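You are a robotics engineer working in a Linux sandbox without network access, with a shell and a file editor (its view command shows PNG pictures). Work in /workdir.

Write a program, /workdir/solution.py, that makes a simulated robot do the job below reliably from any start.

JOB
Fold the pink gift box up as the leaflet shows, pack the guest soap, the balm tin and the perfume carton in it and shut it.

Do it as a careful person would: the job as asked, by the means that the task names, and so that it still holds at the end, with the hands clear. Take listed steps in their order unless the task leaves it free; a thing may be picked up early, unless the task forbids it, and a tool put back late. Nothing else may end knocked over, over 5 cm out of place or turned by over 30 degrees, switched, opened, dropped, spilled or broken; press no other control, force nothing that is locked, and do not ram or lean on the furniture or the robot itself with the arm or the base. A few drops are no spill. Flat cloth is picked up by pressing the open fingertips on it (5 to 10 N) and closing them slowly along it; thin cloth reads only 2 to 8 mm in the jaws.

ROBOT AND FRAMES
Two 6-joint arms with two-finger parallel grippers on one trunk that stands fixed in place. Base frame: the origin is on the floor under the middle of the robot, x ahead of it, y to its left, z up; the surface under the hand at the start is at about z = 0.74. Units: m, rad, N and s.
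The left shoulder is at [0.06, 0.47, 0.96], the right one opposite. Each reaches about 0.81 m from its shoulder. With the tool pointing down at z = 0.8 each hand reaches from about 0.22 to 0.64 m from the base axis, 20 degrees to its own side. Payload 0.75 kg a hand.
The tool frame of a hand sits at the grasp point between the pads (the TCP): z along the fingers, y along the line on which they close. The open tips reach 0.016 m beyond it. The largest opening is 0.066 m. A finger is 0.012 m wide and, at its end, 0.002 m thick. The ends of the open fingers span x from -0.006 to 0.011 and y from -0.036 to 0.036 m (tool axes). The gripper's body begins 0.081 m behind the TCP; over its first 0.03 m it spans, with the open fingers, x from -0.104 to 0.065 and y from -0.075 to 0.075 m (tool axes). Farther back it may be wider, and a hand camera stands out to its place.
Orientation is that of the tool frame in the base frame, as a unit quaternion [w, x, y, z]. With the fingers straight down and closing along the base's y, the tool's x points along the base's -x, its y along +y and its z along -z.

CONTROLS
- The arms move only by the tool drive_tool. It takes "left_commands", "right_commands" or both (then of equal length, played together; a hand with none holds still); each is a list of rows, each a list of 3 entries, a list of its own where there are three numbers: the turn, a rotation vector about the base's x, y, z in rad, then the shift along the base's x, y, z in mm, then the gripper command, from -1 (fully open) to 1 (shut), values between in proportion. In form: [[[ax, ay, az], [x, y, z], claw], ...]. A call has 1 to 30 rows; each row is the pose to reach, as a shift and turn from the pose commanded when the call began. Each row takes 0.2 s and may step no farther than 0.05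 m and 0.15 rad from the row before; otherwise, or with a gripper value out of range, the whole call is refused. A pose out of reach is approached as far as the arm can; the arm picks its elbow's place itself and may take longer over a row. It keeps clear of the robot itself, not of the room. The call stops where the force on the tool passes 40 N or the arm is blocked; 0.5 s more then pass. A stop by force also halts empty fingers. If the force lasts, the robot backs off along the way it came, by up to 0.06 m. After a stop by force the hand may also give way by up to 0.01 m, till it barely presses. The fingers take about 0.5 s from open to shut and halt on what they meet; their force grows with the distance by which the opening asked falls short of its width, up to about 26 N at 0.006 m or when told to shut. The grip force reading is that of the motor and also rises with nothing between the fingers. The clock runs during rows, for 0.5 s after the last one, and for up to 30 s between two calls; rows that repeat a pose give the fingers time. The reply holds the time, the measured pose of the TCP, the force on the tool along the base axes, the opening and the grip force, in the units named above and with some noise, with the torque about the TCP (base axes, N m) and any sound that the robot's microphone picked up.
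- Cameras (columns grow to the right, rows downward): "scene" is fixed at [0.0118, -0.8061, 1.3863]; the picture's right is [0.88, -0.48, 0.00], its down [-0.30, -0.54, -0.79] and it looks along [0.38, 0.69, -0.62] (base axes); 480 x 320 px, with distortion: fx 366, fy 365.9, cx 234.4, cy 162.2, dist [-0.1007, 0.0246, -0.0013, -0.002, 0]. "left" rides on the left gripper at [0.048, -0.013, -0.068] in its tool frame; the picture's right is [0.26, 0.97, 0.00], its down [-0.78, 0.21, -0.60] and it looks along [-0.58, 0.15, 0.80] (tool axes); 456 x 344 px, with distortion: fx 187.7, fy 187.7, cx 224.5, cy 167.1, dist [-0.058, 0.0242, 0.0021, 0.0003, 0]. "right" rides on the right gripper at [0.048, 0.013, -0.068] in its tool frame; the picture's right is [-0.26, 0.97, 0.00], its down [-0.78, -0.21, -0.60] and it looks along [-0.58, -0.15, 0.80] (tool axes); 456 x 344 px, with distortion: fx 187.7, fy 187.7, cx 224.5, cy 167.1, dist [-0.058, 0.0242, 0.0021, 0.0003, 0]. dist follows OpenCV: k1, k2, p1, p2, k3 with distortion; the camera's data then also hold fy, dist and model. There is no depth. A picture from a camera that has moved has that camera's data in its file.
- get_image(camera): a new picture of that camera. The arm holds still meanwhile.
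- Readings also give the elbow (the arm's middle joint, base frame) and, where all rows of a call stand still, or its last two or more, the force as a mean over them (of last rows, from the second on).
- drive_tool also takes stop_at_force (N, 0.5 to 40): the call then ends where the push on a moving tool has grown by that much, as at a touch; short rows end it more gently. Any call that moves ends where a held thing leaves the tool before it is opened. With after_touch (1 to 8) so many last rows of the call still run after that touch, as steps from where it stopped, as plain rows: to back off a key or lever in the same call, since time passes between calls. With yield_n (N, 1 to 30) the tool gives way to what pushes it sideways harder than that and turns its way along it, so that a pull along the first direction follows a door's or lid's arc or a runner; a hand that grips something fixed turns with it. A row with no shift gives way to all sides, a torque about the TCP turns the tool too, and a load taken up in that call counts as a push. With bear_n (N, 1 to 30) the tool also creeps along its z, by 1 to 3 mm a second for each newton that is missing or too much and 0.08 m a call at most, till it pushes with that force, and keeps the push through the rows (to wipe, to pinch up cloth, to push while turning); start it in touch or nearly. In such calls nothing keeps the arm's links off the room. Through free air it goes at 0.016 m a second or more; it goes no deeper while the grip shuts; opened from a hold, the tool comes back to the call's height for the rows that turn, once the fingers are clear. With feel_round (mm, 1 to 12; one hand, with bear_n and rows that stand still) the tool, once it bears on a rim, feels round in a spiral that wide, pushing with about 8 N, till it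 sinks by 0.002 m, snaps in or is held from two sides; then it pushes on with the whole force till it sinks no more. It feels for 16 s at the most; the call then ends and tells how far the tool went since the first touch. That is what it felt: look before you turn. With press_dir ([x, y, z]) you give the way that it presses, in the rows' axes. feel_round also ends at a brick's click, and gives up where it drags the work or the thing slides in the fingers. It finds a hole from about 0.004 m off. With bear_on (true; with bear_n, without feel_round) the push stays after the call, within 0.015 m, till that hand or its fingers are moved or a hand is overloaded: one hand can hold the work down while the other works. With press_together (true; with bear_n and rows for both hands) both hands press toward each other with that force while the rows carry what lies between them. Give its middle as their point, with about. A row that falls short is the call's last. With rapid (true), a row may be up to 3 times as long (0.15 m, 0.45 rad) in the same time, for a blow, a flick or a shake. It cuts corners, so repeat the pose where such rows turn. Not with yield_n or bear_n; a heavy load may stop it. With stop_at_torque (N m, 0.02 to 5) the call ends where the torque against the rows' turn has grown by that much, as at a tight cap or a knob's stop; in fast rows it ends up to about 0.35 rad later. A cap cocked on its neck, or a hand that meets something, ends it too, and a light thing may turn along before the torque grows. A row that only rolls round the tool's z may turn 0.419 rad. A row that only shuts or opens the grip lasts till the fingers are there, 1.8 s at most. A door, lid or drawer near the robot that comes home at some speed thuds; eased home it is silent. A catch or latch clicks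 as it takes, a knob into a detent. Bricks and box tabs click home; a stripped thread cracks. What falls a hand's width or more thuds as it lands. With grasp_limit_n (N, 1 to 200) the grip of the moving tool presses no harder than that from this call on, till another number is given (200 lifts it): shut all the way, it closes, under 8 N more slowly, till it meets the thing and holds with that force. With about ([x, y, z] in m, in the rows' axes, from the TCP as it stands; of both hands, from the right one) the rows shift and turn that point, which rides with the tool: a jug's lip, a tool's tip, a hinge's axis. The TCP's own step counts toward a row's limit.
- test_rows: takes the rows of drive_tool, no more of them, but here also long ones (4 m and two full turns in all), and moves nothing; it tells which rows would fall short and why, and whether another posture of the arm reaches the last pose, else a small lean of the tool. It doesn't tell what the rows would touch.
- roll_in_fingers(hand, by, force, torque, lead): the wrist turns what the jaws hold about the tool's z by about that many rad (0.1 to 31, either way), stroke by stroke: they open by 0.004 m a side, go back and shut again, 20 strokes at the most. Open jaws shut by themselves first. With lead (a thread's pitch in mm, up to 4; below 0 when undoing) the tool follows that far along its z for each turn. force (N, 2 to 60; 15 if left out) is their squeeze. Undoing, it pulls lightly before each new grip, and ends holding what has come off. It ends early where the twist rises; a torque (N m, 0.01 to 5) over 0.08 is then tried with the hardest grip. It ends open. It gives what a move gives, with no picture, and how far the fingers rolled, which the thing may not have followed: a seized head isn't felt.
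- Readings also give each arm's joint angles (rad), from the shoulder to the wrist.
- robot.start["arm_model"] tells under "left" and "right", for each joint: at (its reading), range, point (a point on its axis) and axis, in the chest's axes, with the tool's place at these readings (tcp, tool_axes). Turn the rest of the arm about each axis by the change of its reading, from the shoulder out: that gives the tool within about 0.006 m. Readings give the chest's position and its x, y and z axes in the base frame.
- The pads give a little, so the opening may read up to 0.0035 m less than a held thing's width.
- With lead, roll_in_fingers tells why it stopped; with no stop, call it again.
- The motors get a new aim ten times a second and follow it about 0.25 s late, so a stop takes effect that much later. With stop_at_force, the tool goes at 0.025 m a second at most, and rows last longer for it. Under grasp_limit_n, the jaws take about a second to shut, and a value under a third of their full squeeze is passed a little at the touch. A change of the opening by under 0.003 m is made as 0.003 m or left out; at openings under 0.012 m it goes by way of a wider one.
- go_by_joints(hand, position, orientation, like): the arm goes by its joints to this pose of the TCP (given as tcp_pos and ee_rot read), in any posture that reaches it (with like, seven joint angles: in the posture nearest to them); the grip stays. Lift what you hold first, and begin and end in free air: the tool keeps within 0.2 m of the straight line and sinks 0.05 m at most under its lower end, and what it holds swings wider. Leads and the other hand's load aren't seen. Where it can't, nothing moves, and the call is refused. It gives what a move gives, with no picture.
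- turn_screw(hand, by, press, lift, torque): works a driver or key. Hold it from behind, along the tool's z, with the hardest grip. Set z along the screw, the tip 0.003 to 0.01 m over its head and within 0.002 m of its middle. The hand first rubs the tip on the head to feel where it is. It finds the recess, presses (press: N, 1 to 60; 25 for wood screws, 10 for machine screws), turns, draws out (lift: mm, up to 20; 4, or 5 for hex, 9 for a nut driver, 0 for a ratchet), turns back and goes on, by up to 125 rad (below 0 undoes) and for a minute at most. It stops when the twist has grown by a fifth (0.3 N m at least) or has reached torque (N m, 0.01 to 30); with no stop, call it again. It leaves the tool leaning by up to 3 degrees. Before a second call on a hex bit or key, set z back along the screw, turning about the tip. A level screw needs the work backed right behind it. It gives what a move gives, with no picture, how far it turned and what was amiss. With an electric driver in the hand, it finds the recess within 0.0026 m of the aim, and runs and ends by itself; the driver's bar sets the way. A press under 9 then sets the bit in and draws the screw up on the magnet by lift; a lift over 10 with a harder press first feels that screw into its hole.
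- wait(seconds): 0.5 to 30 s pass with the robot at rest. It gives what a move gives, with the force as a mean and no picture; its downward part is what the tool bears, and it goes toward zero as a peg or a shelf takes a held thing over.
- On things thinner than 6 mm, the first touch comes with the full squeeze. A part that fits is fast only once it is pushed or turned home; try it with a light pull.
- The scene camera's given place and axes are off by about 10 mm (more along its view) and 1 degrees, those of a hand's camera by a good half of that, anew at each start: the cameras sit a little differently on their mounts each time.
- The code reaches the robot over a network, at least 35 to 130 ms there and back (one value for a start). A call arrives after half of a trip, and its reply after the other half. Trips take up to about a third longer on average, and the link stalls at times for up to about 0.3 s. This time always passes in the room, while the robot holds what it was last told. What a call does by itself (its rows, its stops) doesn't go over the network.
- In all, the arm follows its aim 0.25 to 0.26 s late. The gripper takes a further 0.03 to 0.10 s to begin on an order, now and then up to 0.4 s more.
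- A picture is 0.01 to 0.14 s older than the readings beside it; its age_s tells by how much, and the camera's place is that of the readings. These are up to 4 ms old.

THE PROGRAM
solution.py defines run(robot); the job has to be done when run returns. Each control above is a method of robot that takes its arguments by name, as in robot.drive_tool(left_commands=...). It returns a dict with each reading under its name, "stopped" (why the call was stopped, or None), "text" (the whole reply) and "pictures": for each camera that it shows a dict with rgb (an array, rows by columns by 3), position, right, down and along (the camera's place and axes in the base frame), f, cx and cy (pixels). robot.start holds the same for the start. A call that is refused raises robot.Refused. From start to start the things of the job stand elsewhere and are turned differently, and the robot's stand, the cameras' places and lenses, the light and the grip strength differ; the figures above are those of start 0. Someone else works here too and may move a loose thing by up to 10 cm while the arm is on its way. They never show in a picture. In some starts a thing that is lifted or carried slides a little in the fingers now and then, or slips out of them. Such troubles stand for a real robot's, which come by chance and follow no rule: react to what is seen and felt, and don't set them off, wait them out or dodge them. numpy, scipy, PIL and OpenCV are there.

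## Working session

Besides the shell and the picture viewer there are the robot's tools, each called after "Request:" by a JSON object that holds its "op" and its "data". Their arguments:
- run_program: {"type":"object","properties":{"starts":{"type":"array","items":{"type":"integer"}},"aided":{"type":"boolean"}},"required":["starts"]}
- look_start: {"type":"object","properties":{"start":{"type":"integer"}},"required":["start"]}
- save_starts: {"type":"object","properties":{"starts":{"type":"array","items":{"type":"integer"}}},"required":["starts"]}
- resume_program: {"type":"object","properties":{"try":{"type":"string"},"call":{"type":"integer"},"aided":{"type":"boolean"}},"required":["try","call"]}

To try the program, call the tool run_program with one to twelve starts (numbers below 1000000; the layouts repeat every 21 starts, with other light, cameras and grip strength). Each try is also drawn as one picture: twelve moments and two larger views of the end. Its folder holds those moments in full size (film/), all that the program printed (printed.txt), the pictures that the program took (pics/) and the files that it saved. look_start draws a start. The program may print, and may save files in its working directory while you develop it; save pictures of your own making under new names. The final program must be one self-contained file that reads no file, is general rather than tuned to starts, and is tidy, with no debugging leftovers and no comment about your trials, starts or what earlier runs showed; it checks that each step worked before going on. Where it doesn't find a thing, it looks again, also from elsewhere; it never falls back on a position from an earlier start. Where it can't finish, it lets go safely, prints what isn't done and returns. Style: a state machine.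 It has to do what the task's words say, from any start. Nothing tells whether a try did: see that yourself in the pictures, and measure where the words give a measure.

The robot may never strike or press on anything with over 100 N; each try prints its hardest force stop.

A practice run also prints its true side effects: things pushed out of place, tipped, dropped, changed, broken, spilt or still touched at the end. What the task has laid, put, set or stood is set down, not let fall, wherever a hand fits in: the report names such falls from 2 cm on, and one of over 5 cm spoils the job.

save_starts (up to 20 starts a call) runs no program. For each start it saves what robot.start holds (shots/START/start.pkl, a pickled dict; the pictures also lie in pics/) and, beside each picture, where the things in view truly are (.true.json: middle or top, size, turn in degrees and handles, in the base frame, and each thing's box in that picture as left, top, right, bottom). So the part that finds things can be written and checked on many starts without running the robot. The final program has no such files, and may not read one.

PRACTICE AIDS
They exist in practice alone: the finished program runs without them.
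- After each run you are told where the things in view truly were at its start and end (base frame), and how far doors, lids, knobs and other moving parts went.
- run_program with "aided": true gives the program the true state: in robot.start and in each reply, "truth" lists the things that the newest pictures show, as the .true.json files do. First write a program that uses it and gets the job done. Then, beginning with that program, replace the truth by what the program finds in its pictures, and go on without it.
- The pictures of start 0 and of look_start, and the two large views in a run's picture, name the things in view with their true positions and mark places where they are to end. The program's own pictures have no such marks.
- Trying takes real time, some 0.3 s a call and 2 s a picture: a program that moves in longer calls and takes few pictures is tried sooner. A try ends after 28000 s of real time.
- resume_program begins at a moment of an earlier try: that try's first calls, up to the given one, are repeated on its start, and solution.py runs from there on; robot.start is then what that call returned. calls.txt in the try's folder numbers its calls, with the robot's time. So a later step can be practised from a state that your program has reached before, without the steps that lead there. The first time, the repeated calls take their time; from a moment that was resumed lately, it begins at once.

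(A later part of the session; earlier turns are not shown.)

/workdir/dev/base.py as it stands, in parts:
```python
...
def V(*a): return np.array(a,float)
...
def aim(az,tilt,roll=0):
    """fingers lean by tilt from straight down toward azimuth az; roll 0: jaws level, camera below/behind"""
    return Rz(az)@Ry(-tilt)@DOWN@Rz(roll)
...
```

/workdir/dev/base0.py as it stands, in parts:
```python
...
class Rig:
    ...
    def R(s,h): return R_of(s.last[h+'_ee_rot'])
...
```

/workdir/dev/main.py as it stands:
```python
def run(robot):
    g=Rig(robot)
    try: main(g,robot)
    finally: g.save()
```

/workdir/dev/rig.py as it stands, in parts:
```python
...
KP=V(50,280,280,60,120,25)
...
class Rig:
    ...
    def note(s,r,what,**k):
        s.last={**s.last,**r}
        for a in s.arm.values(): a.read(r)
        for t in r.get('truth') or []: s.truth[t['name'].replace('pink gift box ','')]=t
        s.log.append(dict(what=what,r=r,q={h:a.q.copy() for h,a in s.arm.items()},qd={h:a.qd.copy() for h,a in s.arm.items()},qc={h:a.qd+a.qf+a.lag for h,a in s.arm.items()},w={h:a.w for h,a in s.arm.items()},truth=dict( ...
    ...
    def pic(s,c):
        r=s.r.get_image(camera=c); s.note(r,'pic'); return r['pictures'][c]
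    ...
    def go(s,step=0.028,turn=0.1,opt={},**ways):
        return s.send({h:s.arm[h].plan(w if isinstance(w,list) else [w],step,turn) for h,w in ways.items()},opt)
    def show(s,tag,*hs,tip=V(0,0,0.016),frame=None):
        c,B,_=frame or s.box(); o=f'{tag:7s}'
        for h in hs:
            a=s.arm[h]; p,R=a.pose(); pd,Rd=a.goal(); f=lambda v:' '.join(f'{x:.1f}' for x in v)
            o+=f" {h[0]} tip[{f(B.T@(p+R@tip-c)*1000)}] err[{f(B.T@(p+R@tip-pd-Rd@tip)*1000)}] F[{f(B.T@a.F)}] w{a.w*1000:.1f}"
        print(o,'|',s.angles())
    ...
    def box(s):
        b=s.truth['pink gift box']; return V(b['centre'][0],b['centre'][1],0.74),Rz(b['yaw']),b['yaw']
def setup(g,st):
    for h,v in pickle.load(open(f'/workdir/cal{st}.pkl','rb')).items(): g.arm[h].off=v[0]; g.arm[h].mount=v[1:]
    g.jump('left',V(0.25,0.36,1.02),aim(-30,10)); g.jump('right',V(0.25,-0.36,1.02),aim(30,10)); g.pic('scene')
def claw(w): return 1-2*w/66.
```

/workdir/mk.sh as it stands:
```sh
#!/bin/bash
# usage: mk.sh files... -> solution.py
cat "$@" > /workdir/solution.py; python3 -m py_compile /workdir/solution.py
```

Request:
{"op": "run_program", "data": {"starts": [4], "aided": true}}

```text
start 4: the program ran to its end; ended at 83 s after 32 calls; force stops 0; side effects: gb box is still touched; picture: runs/012_start4/film.png
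truly, at the start (base frame, m): pink gift box middle [0.335, -0.02, 0.741], turned -82.0 degrees; guest soap middle [0.371, 0.145, 0.749], turned 83.0 degrees; pink gift box inside top [0.337, -0.02, 0.743], turned -82.0 degrees; balm tin middle [0.466, 0.21, 0.749], turned -129.0 degrees; perfume carton middle [0.295, -0.228, 0.75], turned -50.0 degrees; pink gift box right side middle [0.351, -0.126, 0.741], turned to 0.0 degrees (shut 90.0, open 0.0); pink gift box right back ear middle [0.427, -0.114, 0.741], turned to 0.0 degrees (shut 90.0, open 0.0); pink gift box right front ear middle [0.273, -0.137, 0.741], turned to -0.0 degrees (shut 90.0, open 0.0); pink gift box right lid wing middle [0.5, -0.093, 0.741], turned to 0.0 degrees (shut 90.0, open 0.0); pink gift box back wall middle [0.412, -0.009, 0.741], turned to -0.0 degrees (shut 90.0, open 0.0); pink gift box front wall middle [0.259, -0.031, 0.741], turned to -0.0 degrees (shut 90.0, open 0.0); pink gift box left back ear middle [0.395, 0.097, 0.741], turned to 0.0 degrees (shut 90.0, open 0.0); pink gift box lid middle [0.483, 0.002, 0.741], turned to -0.0 degrees (shut 90.0, open 0.0); pink gift box wall top middle [0.235, -0.035, 0.741], turned to -0.0 degrees (shut 90.0, open 0.0); pink gift box left side middle [0.32, 0.086, 0.741], turned to 0.0 degrees (shut 90.0, open 0.0); pink gift box inner wall middle [0.212, -0.038, 0.741], turned to 0.0 degrees (shut 90.0, open 0.0)
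truly, at the end (base frame, m): pink gift box middle [0.335, -0.02, 0.741], turned -81.0 degrees; guest soap middle [0.371, 0.145, 0.749], turned 83.0 degrees; pink gift box inside top [0.337, -0.02, 0.743], turned -81.0 degrees; balm tin middle [0.466, 0.21, 0.749], turned -129.0 degrees; perfume carton middle [0.295, -0.228, 0.75], turned -50.0 degrees; pink gift box right side middle [0.351, -0.126, 0.742], turned to 0.0 degrees (shut 90.0, open 0.0); pink gift box left side middle [0.319, 0.086, 0.741], turned to 0.0 degrees (shut 90.0, open 0.0); pink gift box right back ear middle [0.427, -0.114, 0.742], turned to 0.0 degrees (shut 90.0, open 0.0); pink gift box right front ear middle [0.273, -0.137, 0.742], turned to -0.0 degrees (shut 90.0, open 0.0); pink gift box left front ear middle [0.241, 0.074, 0.742], turned to -0.0 degrees (shut 90.0, open 0.0); pink gift box front wall middle [0.259, -0.031, 0.742], turned to -0.0 degrees (shut 90.0, open 0.0); pink gift box left back ear middle [0.395, 0.097, 0.742], turned to 0.0 degrees (shut 90.0, open 0.0); pink gift box back wall middle [0.412, -0.008, 0.741], turned to 0.0 degrees (shut 90.0, open 0.0); pink gift box wall top middle [0.235, -0.035, 0.742], turned to -0.0 degrees (shut 90.0, open 0.0); pink gift box inner wall middle [0.212, -0.038, 0.742], turned to -0.0 degrees (shut 90.0, open 0.0); pink gift box right lid wing middle [0.5, -0.093, 0.742], turned to -0.0 degrees (shut 90.0, open 0.0)
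truly, parts that move: pink gift box right side turns from 90 (shut) to 0 (open) degrees: 0 at the start, 0 to 5.6 on the way, 0 at the end; pink gift box right back ear turns from 90 (shut) to 0 (open) degrees: 0 at the start, 0 to 0 on the way, 0 at the end; pink gift box right front ear turns from 90 (shut) to 0 (open) degrees: -0 at the start, -0 to -0 on the way, -0 at the end; pink gift box right lid wing turns from 90 (shut) to 0 (open) degrees: 0 at the start, 0 to 0 on the way, -0 at the end; pink gift box back wall turns from 90 (shut) to 0 (open) degrees: -0 at the start, -0 to -0 on the way, 0 at the end; pink gift box front wall turns from 90 (shut) to 0 (open) degrees: -0 at the start, -0 to -0 on the way, -0 at the end; pink gift box left back ear turns from 90 (shut) to 0 (open) degrees: 0 at the start, 0 to 0 on the way, 0 at the end; pink gift box lid turns from 90 (shut) to 0 (open) degrees: -0 at the start, -0 to -0 on the way, -0 at the end
hold    l tip[-54.2 -0.8 5.0] err[0.8 -0.8 1.0] F[5.2 4.2 23.8] w0.0 | (335,-20,1) -82 t0 
down    r tip[133.0 -1.0 0.6] err[1.0 -1.0 -0.4] F[0.6 2.7 11.9] w23.9 | (335,-20,1) -82 t0 
push    r tip[127.3 -1.0 2.1] err[-0.7 -1.0 1.1] F[14.1 -4.3 -4.3] w25.8 | (335,-20,1) -82 t0 
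a3      r tip[127.5 -3.4 2.9] err[0.1 -1.2 -0.2] F[13.2 -2.2 -5.0] w25.6 | (335,-20,1) -81 t0 RS=2
a10     r tip[127.4 -3.5 5.8] err[0.5 -1.3 -2.4] F[9.9 2.1 -7.2] w25.6 | (335,-20,1) -81 t0 RS=6
a20     r tip[100.5 -17.4 17.5] err[-24.5 -15.2 2.5] F[1.0 0.0 -5.2] w23.9 | (335,-20,1) -81 t0 
a30     r tip[101.3 -16.9 22.0] err[-20.7 -14.8 0.5] F[-0.4 -0.4 -5.8] w23.9 | (335,-20,1) -81 t0 
a45     r tip[99.1 -14.6 27.5] err[-16.3 -12.5 -2.4] F[0.4 0.0 -5.6] w23.9 | (335,-20,1) -81 t0 
a60     r tip[96.0 -13.1 32.5] err[-11.0 -11.3 -4.0] F[4.5 -5.8 1.5] w23.9 | (335,-20,1) -81 t0 
off     | (335,-20,1) -81 t0 
wait    | (335,-20,1) -81 t0 
to90    r tip[87.2 -1.5 31.0] err[0.7 -0.0 0.0] F[3.4 -5.1 2.6] w23.9 | (335,-20,1) -81 t0 
off     | (335,-20,1) -81 t0 
wait    | (335,-20,1) -81 t0 
to110   r tip[75.5 0.3 30.0] err[-0.7 1.6 0.8] F[5.2 -5.1 0.9] w23.9 | (335,-20,1) -81 t0 
off     | (335,-20,1) -81 t0 
wait    | (335,-20,1) -81 t0 
to130   r tip[66.7 0.3 25.1] err[-0.5 1.4 1.1] F[5.2 -5.0 2.0] w23.9 | (335,-20,1) -81 t0 
off     | (335,-20,1) -81 t0 
wait    | (335,-20,1) -81 t0
```

```bash
cd /workdir
cat > dev/e6.py <<'E'
def main(g,robot):
    setup(g,4); c,B,yaw=g.box()
    P=lambda x,y,z:c+B@V(x,y,z)/1000
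    RL=aim(-60,30); tL=V(0.006,0,0.016); w=24
    L=lambda *p,F=(0,0,0):(P(*p)-RL@tL,RL,1,B@F); R=lambda *p,F=(0,0,0):(P(*p)-RR@tR,RR,claw(w),B@F)
    g.go(left=L(-55,0,40)); g.go(left=[L(-55,0,4),L(-55,0,4,F=(0,0,-25))],step=0.008)
    def arc(a,r,f):
        u=V(np.cos(np.radians(a)),0,np.sin(np.radians(a)))
        return R(*(V(86.5,0,0.6)+r*u),F=-f*u)
    ang=lambda:g.truth['right side']['now']
    for tilt,f,step in ((15,10,0.003),(42,10,0.003),(8,14,0.003),(30,14,0.008),(15,18,0.003)):
        c,B,yaw=g.box(); print('--',tilt,f,step)
        RR=aim(yaw+180,tilt,90); tR=V(0,(w/2000+0.001)*np.sign(-RR[2,1]),0.016)
        g.go(right=R(134,0,30))
        g.go(right=[R(131,0,1),R(131,0,0.6,F=(0,0,-4)),R(128,0,0.6,F=(-f,0,-4))],step=0.008); g.show('push','right',tip=tR); g.pic('right')
        g.go(right=[arc(a,41,f) for a in (0,10,20)],step=step); g.show('a20','right',tip=tR)
        if ang()<10: continue
        g.pic('right')
        g.go(right=[arc(a,41,f) for a in (30,40,50)],step=step); g.show('a50','right',tip=tR)
        if ang()>25: break
    else: return
    g.go(right=[arc(50,41,0),arc(50,55,0)]); g.show('off')
    g.note(robot.wait(seconds=5),'wait'); g.show('wait')
    for amax in (90,110,130):
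        g.go(right=[R(140,0,55),R(140,0,3)]); g.go(right=[R(118,0,4)]+[arc(a,30,0) for a in range(20,amax+1,10)],step=0.006); g.show('to%d'%amax,'right',tip=tR)
        g.go(right=[arc(a,30,0) for a in range(amax,39,-10)]+[R(140,0,15)],step=0.01); g.show('off')
        g.note(robot.wait(seconds=10),'wait'); g.show('wait')
    g.pic('right'); g.pic('left'); g.pic('scene')
E
./mk.sh dev/base.py dev/rig.py dev/e6.py dev/main.py
```

```text
(no output)
```

Request:
{"op": "run_program", "data": {"starts": [4], "aided": true}}

```text
start 4: the program ran to its end; ended at 92 s after 34 calls; force stops 0; side effects: gb box is still touched; picture: runs/013_start4/film.png
truly, at the start (base frame, m): pink gift box middle [0.335, -0.02, 0.741], turned -82.0 degrees; guest soap middle [0.371, 0.145, 0.749], turned 83.0 degrees; pink gift box inside top [0.337, -0.02, 0.743], turned -82.0 degrees; balm tin middle [0.466, 0.21, 0.749], turned -129.0 degrees; perfume carton middle [0.295, -0.228, 0.75], turned -50.0 degrees; pink gift box right side middle [0.351, -0.126, 0.741], turned to 0.0 degrees (shut 90.0, open 0.0); pink gift box right back ear middle [0.427, -0.114, 0.741], turned to 0.0 degrees (shut 90.0, open 0.0); pink gift box right front ear middle [0.273, -0.137, 0.741], turned to -0.0 degrees (shut 90.0, open 0.0); pink gift box right lid wing middle [0.5, -0.093, 0.741], turned to 0.0 degrees (shut 90.0, open 0.0); pink gift box back wall middle [0.412, -0.009, 0.741], turned to -0.0 degrees (shut 90.0, open 0.0); pink gift box front wall middle [0.259, -0.031, 0.741], turned to -0.0 degrees (shut 90.0, open 0.0); pink gift box left back ear middle [0.395, 0.097, 0.741], turned to 0.0 degrees (shut 90.0, open 0.0); pink gift box lid middle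 [0.483, 0.002, 0.741], turned to -0.0 degrees (shut 90.0, open 0.0); pink gift box wall top middle [0.235, -0.035, 0.741], turned to -0.0 degrees (shut 90.0, open 0.0); pink gift box left side middle [0.32, 0.086, 0.741], turned to 0.0 degrees (shut 90.0, open 0.0); pink gift box inner wall middle [0.212, -0.038, 0.741], turned to 0.0 degrees (shut 90.0, open 0.0)
truly, at the end (base frame, m): pink gift box middle [0.335, -0.02, 0.741], turned -82.0 degrees; guest soap middle [0.371, 0.145, 0.749], turned 83.0 degrees; pink gift box inside top [0.337, -0.02, 0.743], turned -82.0 degrees; balm tin middle [0.466, 0.21, 0.749], turned -129.0 degrees; perfume carton middle [0.295, -0.228, 0.75], turned -50.0 degrees; pink gift box right side middle [0.349, -0.117, 0.758], turned to 54.9 degrees (shut 90.0, open 0.0); pink gift box left side middle [0.319, 0.086, 0.742], turned to 0.0 degrees (shut 90.0, open 0.0); pink gift box right back ear middle [0.425, -0.106, 0.758], turned to 0.0 degrees (shut 90.0, open 0.0); pink gift box left front ear middle [0.241, 0.075, 0.742], turned to -0.0 degrees (shut 90.0, open 0.0); pink gift box right front ear middle [0.271, -0.128, 0.758], turned to 0.0 degrees (shut 90.0, open 0.0); pink gift box front wall middle [0.259, -0.031, 0.742], turned to -0.0 degrees (shut 90.0, open 0.0); pink gift box left back ear middle [0.395, 0.097, 0.742], turned to 0.0 degrees (shut 90.0, open 0.0); pink gift box back wall middle [0.412, -0.008, 0.742], turned to 0.0 degrees (shut 90.0, open 0.0); pink gift box wall top middle [0.235, -0.034, 0.742], turned to -0.0 degrees (shut 90.0, open 0.0); pink gift box inner wall middle [0.212, -0.038, 0.742], turned to -0.0 degrees (shut 90.0, open 0.0); pink gift box right lid wing middle [0.499, -0.093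, 0.742], turned to -0.0 degrees (shut 90.0, open 0.0)
truly, parts that move: pink gift box right side turns from 90 (shut) to 0 (open) degrees: 0 at the start, 0 to 124.9 on the way, 54.9 at the end; pink gift box right back ear turns from 90 (shut) to 0 (open) degrees: 0 at the start, 0 to 0 on the way, 0 at the end; pink gift box right front ear turns from 90 (shut) to 0 (open) degrees: -0 at the start, -0 to -0 on the way, 0 at the end; pink gift box right lid wing turns from 90 (shut) to 0 (open) degrees: 0 at the start, 0 to 0 on the way, -0 at the end; pink gift box back wall turns from 90 (shut) to 0 (open) degrees: -0 at the start, -0 to -0 on the way, 0 at the end; pink gift box front wall turns from 90 (shut) to 0 (open) degrees: -0 at the start, -0 to -0 on the way, -0 at the end; pink gift box left back ear turns from 90 (shut) to 0 (open) degrees: 0 at the start, 0 to 0 on the way, 0 at the end; pink gift box lid turns from 90 (shut) to 0 (open) degrees: -0 at the start, -0 to -0 on the way, 0 at the end
-- 15 10 0.003
push    r tip[127.1 2.6 1.5] err[-1.0 1.6 0.9] F[18.8 -6.6 10.8] w25.6 | (335,-20,1) -81 t0 
a20     r tip[126.5 2.3 11.7] err[1.3 1.3 -2.9] F[10.3 3.4 -8.1] w25.4 | (335,-20,1) -81 t0 RS=16
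a50     r tip[96.7 -13.7 29.3] err[-16.3 -14.7 -2.7] F[0.7 -1.2 -4.8] w23.9 | (335,-20,1) -81 t0 RS=4
-- 42 10 0.003
push    r tip[114.7 -5.5 3.1] err[-13.2 -7.7 2.5] F[5.6 -0.2 -4.2] w24.8 | (335,-20,1) -82 t0 RS=19
a20     r tip[110.9 -10.9 12.2] err[-14.1 -13.0 -2.4] F[-1.8 8.3 -11.2] w24.6 | (335,-20,1) -82 t0 RS=34
a50     r tip[104.6 -13.3 21.4] err[-8.2 -15.3 -10.6] F[1.4 1.4 -11.8] w24.8 | (335,-20,2) -82 t0 RS=53
off     | (335,-20,1) -82 t0 RS=23
wait    | (335,-20,1) -82 t0 RS=23
to90    r tip[93.6 6.2 27.7] err[7.2 4.6 -2.9] F[8.5 -6.4 1.6] w24.6 | (335,-20,1) -82 t0 RS=79
off     | (335,-20,1) -82 t0 RS=38
wait    | (335,-20,1) -82 t0 RS=38
to110   r tip[82.9 8.4 29.1] err[6.6 7.1 0.3] F[7.3 -5.3 4.2] w24.4 | (335,-20,1) -82 t0 RS=101
off     | (335,-20,1) -82 t0 RS=50
wait    | (335,-20,1) -82 t0 RS=50
to130   r tip[73.0 9.0 24.4] err[5.8 7.8 0.8] F[6.7 -4.2 4.9] w24.1 | (335,-20,1) -82 t0 RS=125
off     | (335,-20,1) -82 t0 RS=55
wait    | (335,-20,1) -82 t0 RS=55
```

```bash
cd /workdir
cat > dev/e7.py <<'E'
def main(g,robot):
    setup(g,4); c,B,yaw=g.box()
    P=lambda x,y,z:c+B@V(x,y,z)/1000
    RL=aim(-60,30); tL=V(0.006,0,0.016); w=24
    L=lambda *p,F=(0,0,0):(P(*p)-RL@tL,RL,1,B@F); R=lambda *p,F=(0,0,0):(P(*p)-RR@tR,RR,claw(w),B@F)
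    g.go(left=L(-45,0,40)); g.go(left=[L(-45,0,4),L(-45,0,4,F=(0,0,-25))],step=0.008)
    def arc(a,r,f,ft=0):
        u=V(np.cos(np.radians(a)),0,np.sin(np.radians(a)))
        return R(*(V(86.5,0,0.6)+r*u),F=-f*u+ft*V(-u[2],0,u[0]))
    ang=lambda:g.truth['right side']['now']
    for tilt,f,dn in ((47,10,5),(47,16,8),(25,14,7),(42,6,2)):
        c,B,yaw=g.box(); print('--',tilt,f)
        RR=aim(yaw+180,tilt,90); tR=V(0,(w/2000+0.001)*np.sign(-RR[2,1]),0.016)
        g.go(right=R(134,0,30))
        g.go(right=[R(132,0,1),R(132,0,0.6,F=(0,0,-dn))],step=0.008); g.show('down','right',tip=tR)
        g.go(right=[R(128,0,0.6,F=(-f,0,-dn))],step=0.008); g.show('push','right',tip=tR); g.pic('right')
        if ang()>10: break
        g.go(right=[arc(a,41,f) for a in (0,10,20)],step=0.003); g.show('a20','right',tip=tR)
        g.go(right=[arc(a,41,f) for a in (25,30)],step=0.003); g.show('a30','right',tip=tR)
        if ang()>10: g.go(right=arc(30,50,0))
    for amax,wt in ((60,0),(60,20),(60,0),(120,0),(120,20),(150,0),(170,0)):
        way=[]
        for a in range(20,amax+1,10):
            RR=aim(yaw+180,max(42-a*0.3,10),90); way.append(arc(a,28,0,3))
        g.go(right=way,step=0.008); g.show('to%d'%amax,'right',tip=tR)
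        if wt: g.note(robot.wait(seconds=wt),'wait')
        RR=aim(yaw+180,42,90)
        g.go(right=[x[:3] for x in way[::-1]]+[R(120,0,5)],step=0.015); g.show('off')
    g.pic('right'); g.pic('left'); g.pic('scene')
E
./mk.sh dev/base.py dev/rig.py dev/e7.py dev/main.py
```

```text
(no output)
```

Request:
{"op": "run_program", "data": {"starts": [4], "aided": true}}

```text
start 4: the program ran to its end; ended at 107 s after 35 calls; force stops 1, the hardest at 40 N; side effects: gb box is still touched; picture: runs/014_start4/film.png
truly, at the start (base frame, m): pink gift box middle [0.335, -0.02, 0.741], turned -82.0 degrees; guest soap middle [0.371, 0.145, 0.749], turned 83.0 degrees; pink gift box inside top [0.337, -0.02, 0.743], turned -82.0 degrees; balm tin middle [0.466, 0.21, 0.749], turned -129.0 degrees; perfume carton middle [0.295, -0.228, 0.75], turned -50.0 degrees; pink gift box right side middle [0.351, -0.126, 0.741], turned to 0.0 degrees (shut 90.0, open 0.0); pink gift box right back ear middle [0.427, -0.114, 0.741], turned to 0.0 degrees (shut 90.0, open 0.0); pink gift box right front ear middle [0.273, -0.137, 0.741], turned to -0.0 degrees (shut 90.0, open 0.0); pink gift box right lid wing middle [0.5, -0.093, 0.741], turned to 0.0 degrees (shut 90.0, open 0.0); pink gift box back wall middle [0.412, -0.009, 0.741], turned to -0.0 degrees (shut 90.0, open 0.0); pink gift box front wall middle [0.259, -0.031, 0.741], turned to -0.0 degrees (shut 90.0, open 0.0); pink gift box left back ear middle [0.395, 0.097, 0.741], turned to 0.0 degrees (shut 90.0, open 0.0); pink gift box lid middle [0.483, 0.002, 0.741], turned to -0.0 degrees (shut 90.0, open 0.0); pink gift box wall top middle [0.235, -0.035, 0.741], turned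 to -0.0 degrees (shut 90.0, open 0.0); pink gift box left side middle [0.32, 0.086, 0.741], turned to 0.0 degrees (shut 90.0, open 0.0); pink gift box inner wall middle [0.212, -0.038, 0.741], turned to 0.0 degrees (shut 90.0, open 0.0)
truly, at the end (base frame, m): pink gift box middle [0.339, -0.007, 0.742], turned -82.0 degrees; guest soap middle [0.371, 0.149, 0.749], turned 91.0 degrees; pink gift box inside top [0.34, -0.007, 0.743], turned -82.0 degrees; balm tin middle [0.466, 0.21, 0.749], turned -129.0 degrees; perfume carton middle [0.295, -0.228, 0.75], turned -50.0 degrees; pink gift box right side middle [0.352, -0.095, 0.762], turned to 83.1 degrees (shut 90.0, open 0.0); pink gift box left side middle [0.323, 0.099, 0.742], turned to 0.0 degrees (shut 90.0, open 0.0); pink gift box front wall middle [0.262, -0.019, 0.742], turned to 0.1 degrees (shut 90.0, open 0.0); pink gift box right front ear middle [0.275, -0.113, 0.761], turned to -14.5 degrees (shut 90.0, open 0.0); pink gift box right back ear middle [0.427, -0.09, 0.761], turned to -14.5 degrees (shut 90.0, open 0.0); pink gift box back wall middle [0.415, 0.004, 0.742], turned to -0.0 degrees (shut 90.0, open 0.0); pink gift box wall top middle [0.238, -0.022, 0.742], turned to -0.0 degrees (shut 90.0, open 0.0); pink gift box left front ear middle [0.245, 0.087, 0.742], turned to 0.0 degrees (shut 90.0, open 0.0); pink gift box left back ear middle [0.399, 0.11, 0.742], turned to 0.2 degrees (shut 90.0, open 0.0); pink gift box inner wall middle [0.215, -0.026, 0.742], turned to -0.0 degrees (shut 90.0, open 0.0); pink gift box right lid wing middle [0.503, -0.081, 0.742], turned to 0.0 degrees (shut 90.0, open 0.0)
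truly, parts that move: pink gift box right side turns from 90 (shut) to 0 (open) degrees: 0 at the start, 0 to 148.3 on the way, 83.1 at the end; pink gift box right back ear turns from 90 (shut) to 0 (open) degrees: 0 at the start, -35.4 to 0.1 on the way, -14.5 at the end; pink gift box right front ear turns from 90 (shut) to 0 (open) degrees: -0 at the start, -35.4 to -0 on the way, -14.5 at the end; pink gift box right lid wing turns from 90 (shut) to 0 (open) degrees: 0 at the start, 0 to 0 on the way, 0 at the end; pink gift box back wall turns from 90 (shut) to 0 (open) degrees: -0 at the start, -0 to -0 on the way, -0 at the end; pink gift box front wall turns from 90 (shut) to 0 (open) degrees: -0 at the start, -0 to 0.1 on the way, 0.1 at the end; pink gift box left back ear turns from 90 (shut) to 0 (open) degrees: 0 at the start, 0 to 0.2 on the way, 0.2 at the end; pink gift box lid turns from 90 (shut) to 0 (open) degrees: -0 at the start, -0 to -0 on the way, -0 at the end
-- 47 10
down    r tip[132.6 1.7 1.0] err[0.6 1.7 0.4] F[2.2 -0.5 13.2] w23.1 | (336,-20,1) -82 t0 
push    r tip[127.5 1.5 2.0] err[-0.5 1.5 1.4] F[16.1 -4.5 9.8] w24.6 | (336,-20,1) -82 t0 
a20     r tip[126.0 0.7 12.7] err[0.8 -0.3 -1.9] F[8.3 8.0 -7.4] w25.0 | (335,-20,1) -82 t0 RS=14
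a30     r tip[124.5 0.2 17.2] err[2.3 -0.8 -3.9] F[7.9 8.3 -7.1] w25.0 | (335,-20,1) -82 t0 RS=21
-- 47 16
down    r tip[132.7 0.1 0.8] err[0.7 0.1 0.2] F[2.2 -0.5 16.6] w22.7 | (335,-20,1) -82 t0 RS=4
push    r tip[99.1 -21.3 3.9] err[-28.9 -21.3 3.3] F[3.6 -0.6 -2.8] w24.6 | (335,-20,1) -82 t0 RS=33
to60    r tip[100.7 -3.2 21.5] err[0.2 -3.2 -3.3] F[6.7 -5.3 0.5] w24.6 | (335,-20,1) -82 t0 RS=61
off     | (335,-20,1) -82 t0 RS=28
to60    r tip[100.4 2.3 25.0] err[-0.1 2.3 0.1] F[7.0 -6.0 -1.1] w24.6 | (335,-20,1) -82 t0 RS=65
off     | (335,-20,1) -82 t0 RS=37
to60    r tip[98.7 -0.1 25.3] err[-1.8 -0.1 0.4] F[7.9 -6.7 1.9] w24.6 | (335,-20,1) -82 t0 RS=68
off     | (335,-20,1) -82 t0 RS=37
to120   r tip[73.7 0.4 24.5] err[1.2 0.4 -0.4] F[9.3 -5.6 3.0] w24.6 | (335,-20,1) -82 t0 RS=124
off     | (335,-20,1) -82 t0 RS=51
to120   r tip[73.5 -0.9 24.4] err[1.0 -0.9 -0.5] F[10.3 -5.9 2.7] w24.6 | (335,-20,1) -82 t0 RS=124
off     | (335,-20,1) -82 t0 RS=53
to150   r tip[65.1 -1.3 19.9] err[2.8 -1.3 5.3] F[14.7 -11.5 17.7] w25.2 | (335,-20,1) -82 t0 RBE=-15 RFE=-15 RS=143
off     | (335,-20,1) -82 t0 RBE=-6 RFE=-6 RS=52
  !! stopped in row 17 (right hand): the force on the tool passed its limit at 40 N (the readings are from after the stop); the commanded pose is now the measured one []
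to170   r tip[63.6 -4.3 17.5] err[0.0 0.0 0.0] F[0.8 -0.6 6.1] w24.6 | (336,-19,1) -81 t0 RBE=-35 RFE=-35 RS=148
off     | (339,-7,2) -82 t0 RBE=-14 RFE=-14 RS=83
```

```bash
cd /workdir && ls && ls dev runs && cat mk.sh && cat dev/base.py dev/rig.py dev/main.py
```

```text
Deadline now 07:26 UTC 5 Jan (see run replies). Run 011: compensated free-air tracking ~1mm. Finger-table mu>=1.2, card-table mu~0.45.
Arm stiffness: radial 3-4 N/mm, vertical ~1, tangential (waist) 0.2 -> use force feed-forward dq=K^-1 J^T F. Side wall lifted by edge friction to 8deg then slipped (push too weak/sideways).
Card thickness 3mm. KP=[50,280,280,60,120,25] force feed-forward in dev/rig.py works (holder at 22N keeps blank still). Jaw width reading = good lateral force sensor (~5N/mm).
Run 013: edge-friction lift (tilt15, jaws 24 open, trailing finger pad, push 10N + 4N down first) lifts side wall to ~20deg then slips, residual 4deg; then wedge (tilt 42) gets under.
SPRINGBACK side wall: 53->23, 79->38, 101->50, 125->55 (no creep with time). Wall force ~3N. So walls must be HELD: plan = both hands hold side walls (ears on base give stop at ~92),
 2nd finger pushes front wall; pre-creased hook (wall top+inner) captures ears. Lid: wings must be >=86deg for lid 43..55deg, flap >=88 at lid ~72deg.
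__pycache__
ba.py
cal13.pkl
cal4.pkl
cal7.pkl
dev
hid.py
lib.py
mk.sh
mont.py
outline.py
pics
runs
shots
solution.py
start0
view
views.pkl
dev:
base.py
base0.py
e1.py
e2.py
e3.py
e4.py
e5.py
e6.py
e7.py
main.py
rig.py
vis.py

runs:
003_start6
004_start6
005_start4
006_start4
007_start4
008_start4
009_start13
009_start4
009_start7
010_start13
010_start4
010_start7
011_start4
012_start4
013_start4
014_start4
#!/bin/bash
# usage: mk.sh files... -> solution.py
cat "$@" > /workdir/solution.py; python3 -m py_compile /workdir/solution.py
import numpy as np, cv2, pickle, time
from scipy.spatial.transform import Rotation as Rot
np.set_printoptions(precision=4,suppress=True,linewidth=200)
def R_of(q): return Rot.from_quat([q[1],q[2],q[3],q[0]]).as_matrix()
def q_of(R):
    q=Rot.from_matrix(R).as_quat(); return [float(q[3]),float(q[0]),float(q[1]),float(q[2])]
def rot(v): return cv2.Rodrigues(np.asarray(v,float))[0]
def rvec(R): return Rot.from_matrix(R).as_rotvec()
def Rx(a): return rot([np.radians(a),0,0])
def Ry(a): return rot([0,np.radians(a),0])
def Rz(a): return rot([0,0,np.radians(a)])
def unit(v): v=np.asarray(v,float); return v/np.linalg.norm(v)
def V(*a): return np.array(a,float)
DOWN=np.diag([-1.,1,-1])
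def aim(az,tilt,roll=0):
    """fingers lean by tilt from straight down toward azimuth az; roll 0: jaws level, camera below/behind"""
    return Rz(az)@Ry(-tilt)@DOWN@Rz(roll)
class Kin:
    def __init__(s,m,chest):
        ix=[0,1,3,4,5,6]
        s.at=np.array(m['at'])[ix]; s.lim=np.array(m['range'])[ix]
        s.pt=np.array(m['point'])[ix]+chest; s.ax=np.array([unit(m['axis'][i]) for i in ix])
        s.p0=np.array(m['tcp'])+chest; u,_,vt=np.linalg.svd(np.array(m['tool_axes']).T); s.R0=u@vt
    def fk(s,q):
        R=np.eye(3); t=np.zeros(3); P=[];A=[]
        for i in range(6):
            P.append(R@s.pt[i]+t); A.append(R@s.ax[i])
            Ri=rot(s.ax[i]*(q[i]-s.at[i])); t=t+R@(s.pt[i]-Ri@s.pt[i]); R=R@Ri
        p=R@s.p0+t; P=np.array(P);A=np.array(A)
        J=np.vstack([np.cross(A,p-P).T,A.T])
        return p,R@s.R0,J,P
    def ik(s,p,R,q):
        q=np.array(q,float)
        for it in range(60):
            pp,RR,J,_=s.fk(q); e=np.r_[p-pp,0.2*rvec(R@RR.T)]
            if np.linalg.norm(e)<1e-5: break
            J=J*np.array([1,1,1,.2,.2,.2])[:,None]
            dq=J.T@np.linalg.solve(J@J.T+1e-5*np.eye(6),e); dq*=min(1,0.4/np.abs(dq).max())
            q=np.clip(q+dq,s.lim[:,0],s.lim[:,1])
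        return q,np.linalg.norm(e)
IX=[0,1,3,4,5,6]
LAG=np.array([[-3,-33,-16,-4,-5,-4],[3,-4.5,0,5,4,4]])/1000
KP=V(50,280,280,60,120,25)
class Arm:
    def __init__(s,name,st):
        s.name=name; s.kin=Kin(st['arm_model'][name],V(0,0,0.96)); s.off=np.zeros(6)
        s.read(st); s.cmd=(np.array(st[name+'_tcp_pos']),R_of(st[name+'_ee_rot'])); s.qd=s.q.copy(); s.lag=np.zeros(6); s.qf=np.zeros(6); s.push=np.zeros(3)
        s.g=float(np.clip(1-2*s.w/0.066,-1,1))
    def read(s,r):
        if s.name+'_tcp_pos' not in r: return
        q=np.array(r[s.name+'_joint angles'])[IX]; s.q=q
        s.w=r[s.name+'_width']; s.F=np.array(r.get(s.name+'_mean force',r[s.name+'_wrist_force'])); s.meas=(np.array(r[s.name+'_tcp_pos']),R_of(r[s.name+'_ee_rot']))
    def pose(s): return s.kin.fk(s.q+s.off)[:2]
    def goal(s): return s.kin.fk(s.qd+s.off)[:2]
    def plan(s,way,step,turn):
        p0,R0=s.goal(); g=s.g; q=s.qd+s.off; out=[]; F0=s.push
        for w in way:
            p=p0 if w[0] is None else np.asarray(w[0],float); R=R0 if w[1] is None else w[1]; g=w[2] if len(w)>2 and w[2] is not None else g; F=np.asarray(w[3],float) if len(w)>3 else np.zeros(3)
            rv=rvec(R@R0.T); n=int(max(np.linalg.norm(p-p0)/step,np.linalg.norm(rv)/turn,np.linalg.norm(F-F0)/4))+1
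            for k in range(1,n+1):
                q,e=s.kin.ik(p0+(p-p0)*k/n,rot(rv*k/n)@R0,q)
                if e>2e-3: raise Exception(f'{s.name} unreachable {p} {e} {q}')
                Fk=F0+(F-F0)*k/n; _,Rk,J,_=s.kin.fk(q)
                out.append((q-s.off,g,Fk,J.T@np.r_[Fk,np.cross(Rk[:,2]*0.016,Fk)]/KP))
            p0,R0,F0=p,R,F
        return out
class Rig:
    def __init__(s,robot):
        s.r=robot; s.last=robot.start; s.log=[]; s.truth={}
        s.arm={h:Arm(h,robot.start) for h in('left','right')}; s.L=s.arm['left']; s.R=s.arm['right']
        s.note(robot.start,'start')
    def note(s,r,what,**k):
        s.last={**s.last,**r}
        for a in s.arm.values(): a.read(r)
        for t in r.get('truth') or []: s.truth[t['name'].replace('pink gift box ','')]=t
        s.log.append(dict(what=what,r=r,q={h:a.q.copy() for h,a in s.arm.items()},qd={h:a.qd.copy() for h,a in s.arm.items()},qc={h:a.qd+a.qf+a.lag for h,a in s.arm.items()},w={h:a.w for h,a in s.arm.items()},truth=dict(s.truth),**k))
    def save(s): pickle.dump(s.log,open('log.pkl','wb'))
    def pic(s,c):
        r=s.r.get_image(camera=c); s.note(r,'pic'); return r['pictures'][c]
    def jump(s,h,p,R,like=None):
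        a=s.arm[h]; q,e=a.kin.ik(p,R,a.q if like is None else like); assert e<1e-3
        q=q-a.off; p,R=a.kin.fk(q)[:2]
        r=s.r.go_by_joints(hand=h,position=p.tolist(),orientation=q_of(R),like=np.insert(q,2,0).tolist()); a.cmd=(p,R); a.qd=q; a.lag=np.zeros(6); a.qf=np.zeros(6); a.push=np.zeros(3); s.note(r,'jump')
    def send(s,rows,opt={}):
        n=max(len(v) for v in rows.values())
        for h in rows: rows[h]+=[rows[h][-1]]*(n-len(rows[h]))
        for i in range(0,n,30):
            kw={}
            for h,v in rows.items():
                a=s.arm[h]; p0,R0=a.cmd; kw[h+'_commands']=[]
                for q,g,F,qf in v[i:i+30]:
                    d=q+qf-a.qd-a.qf; a.qf=qf; a.push=F; a.lag=np.where(d>3e-4,LAG[1],np.where(d<-3e-4,LAG[0],a.lag)); a.qd=q; a.g=g
                    p,R=a.kin.fk(q+qf+a.lag)[:2]; a.cmd=(p,R)
                    kw[h+'_commands'].append([rvec(R@R0.T).tolist(),((p-p0)*1000).tolist(),float(g)])
            r=s.r.drive_tool(**kw,**opt); s.note(r,'go',opt=opt)
            bad=[k for k in r if 'out of reach' in k]
            if r['stopped'] or bad:
                print('  !!',r['stopped'],[(k[:5],r[k]) for k in bad])
                for h in rows:
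                    a=s.arm[h]
                    if r['stopped'] or any(k.startswith(h) for k in bad): a.cmd=a.meas; a.qd=a.q.copy(); a.lag=np.zeros(6); a.qf=np.zeros(6); a.push=np.zeros(3)
                return False
        return True
    def go(s,step=0.028,turn=0.1,opt={},**ways):
        return s.send({h:s.arm[h].plan(w if isinstance(w,list) else [w],step,turn) for h,w in ways.items()},opt)
    def show(s,tag,*hs,tip=V(0,0,0.016),frame=None):
        c,B,_=frame or s.box(); o=f'{tag:7s}'
        for h in hs:
            a=s.arm[h]; p,R=a.pose(); pd,Rd=a.goal(); f=lambda v:' '.join(f'{x:.1f}' for x in v)
            o+=f" {h[0]} tip[{f(B.T@(p+R@tip-c)*1000)}] err[{f(B.T@(p+R@tip-pd-Rd@tip)*1000)}] F[{f(B.T@a.F)}] w{a.w*1000:.1f}"
        print(o,'|',s.angles())
    def angles(s):
        ab=lambda n:''.join(w[0] for w in n.split()).upper() if ' ' in n else n
        b=s.truth['pink gift box']
        return f"({b['centre'][0]*1000:.0f},{b['centre'][1]*1000:.0f},{b['centre'][2]*1000-740:.0f}) {b['yaw']:.0f} t{b.get('tilt')} "+' '.join(f"{ab(n)}={t['now']:.0f}" for n,t in sorted(s.truth.items()) if 'now' in t and abs(t['now'])>=1)
    def box(s):
        b=s.truth['pink gift box']; return V(b['centre'][0],b['centre'][1],0.74),Rz(b['yaw']),b['yaw']
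def setup(g,st):
    for h,v in pickle.load(open(f'/workdir/cal{st}.pkl','rb')).items(): g.arm[h].off=v[0]; g.arm[h].mount=v[1:]
    g.jump('left',V(0.25,0.36,1.02),aim(-30,10)); g.jump('right',V(0.25,-0.36,1.02),aim(30,10)); g.pic('scene')
def claw(w): return 1-2*w/66.
def run(robot):
    g=Rig(robot)
    try: main(g,robot)
    finally: g.save()
```

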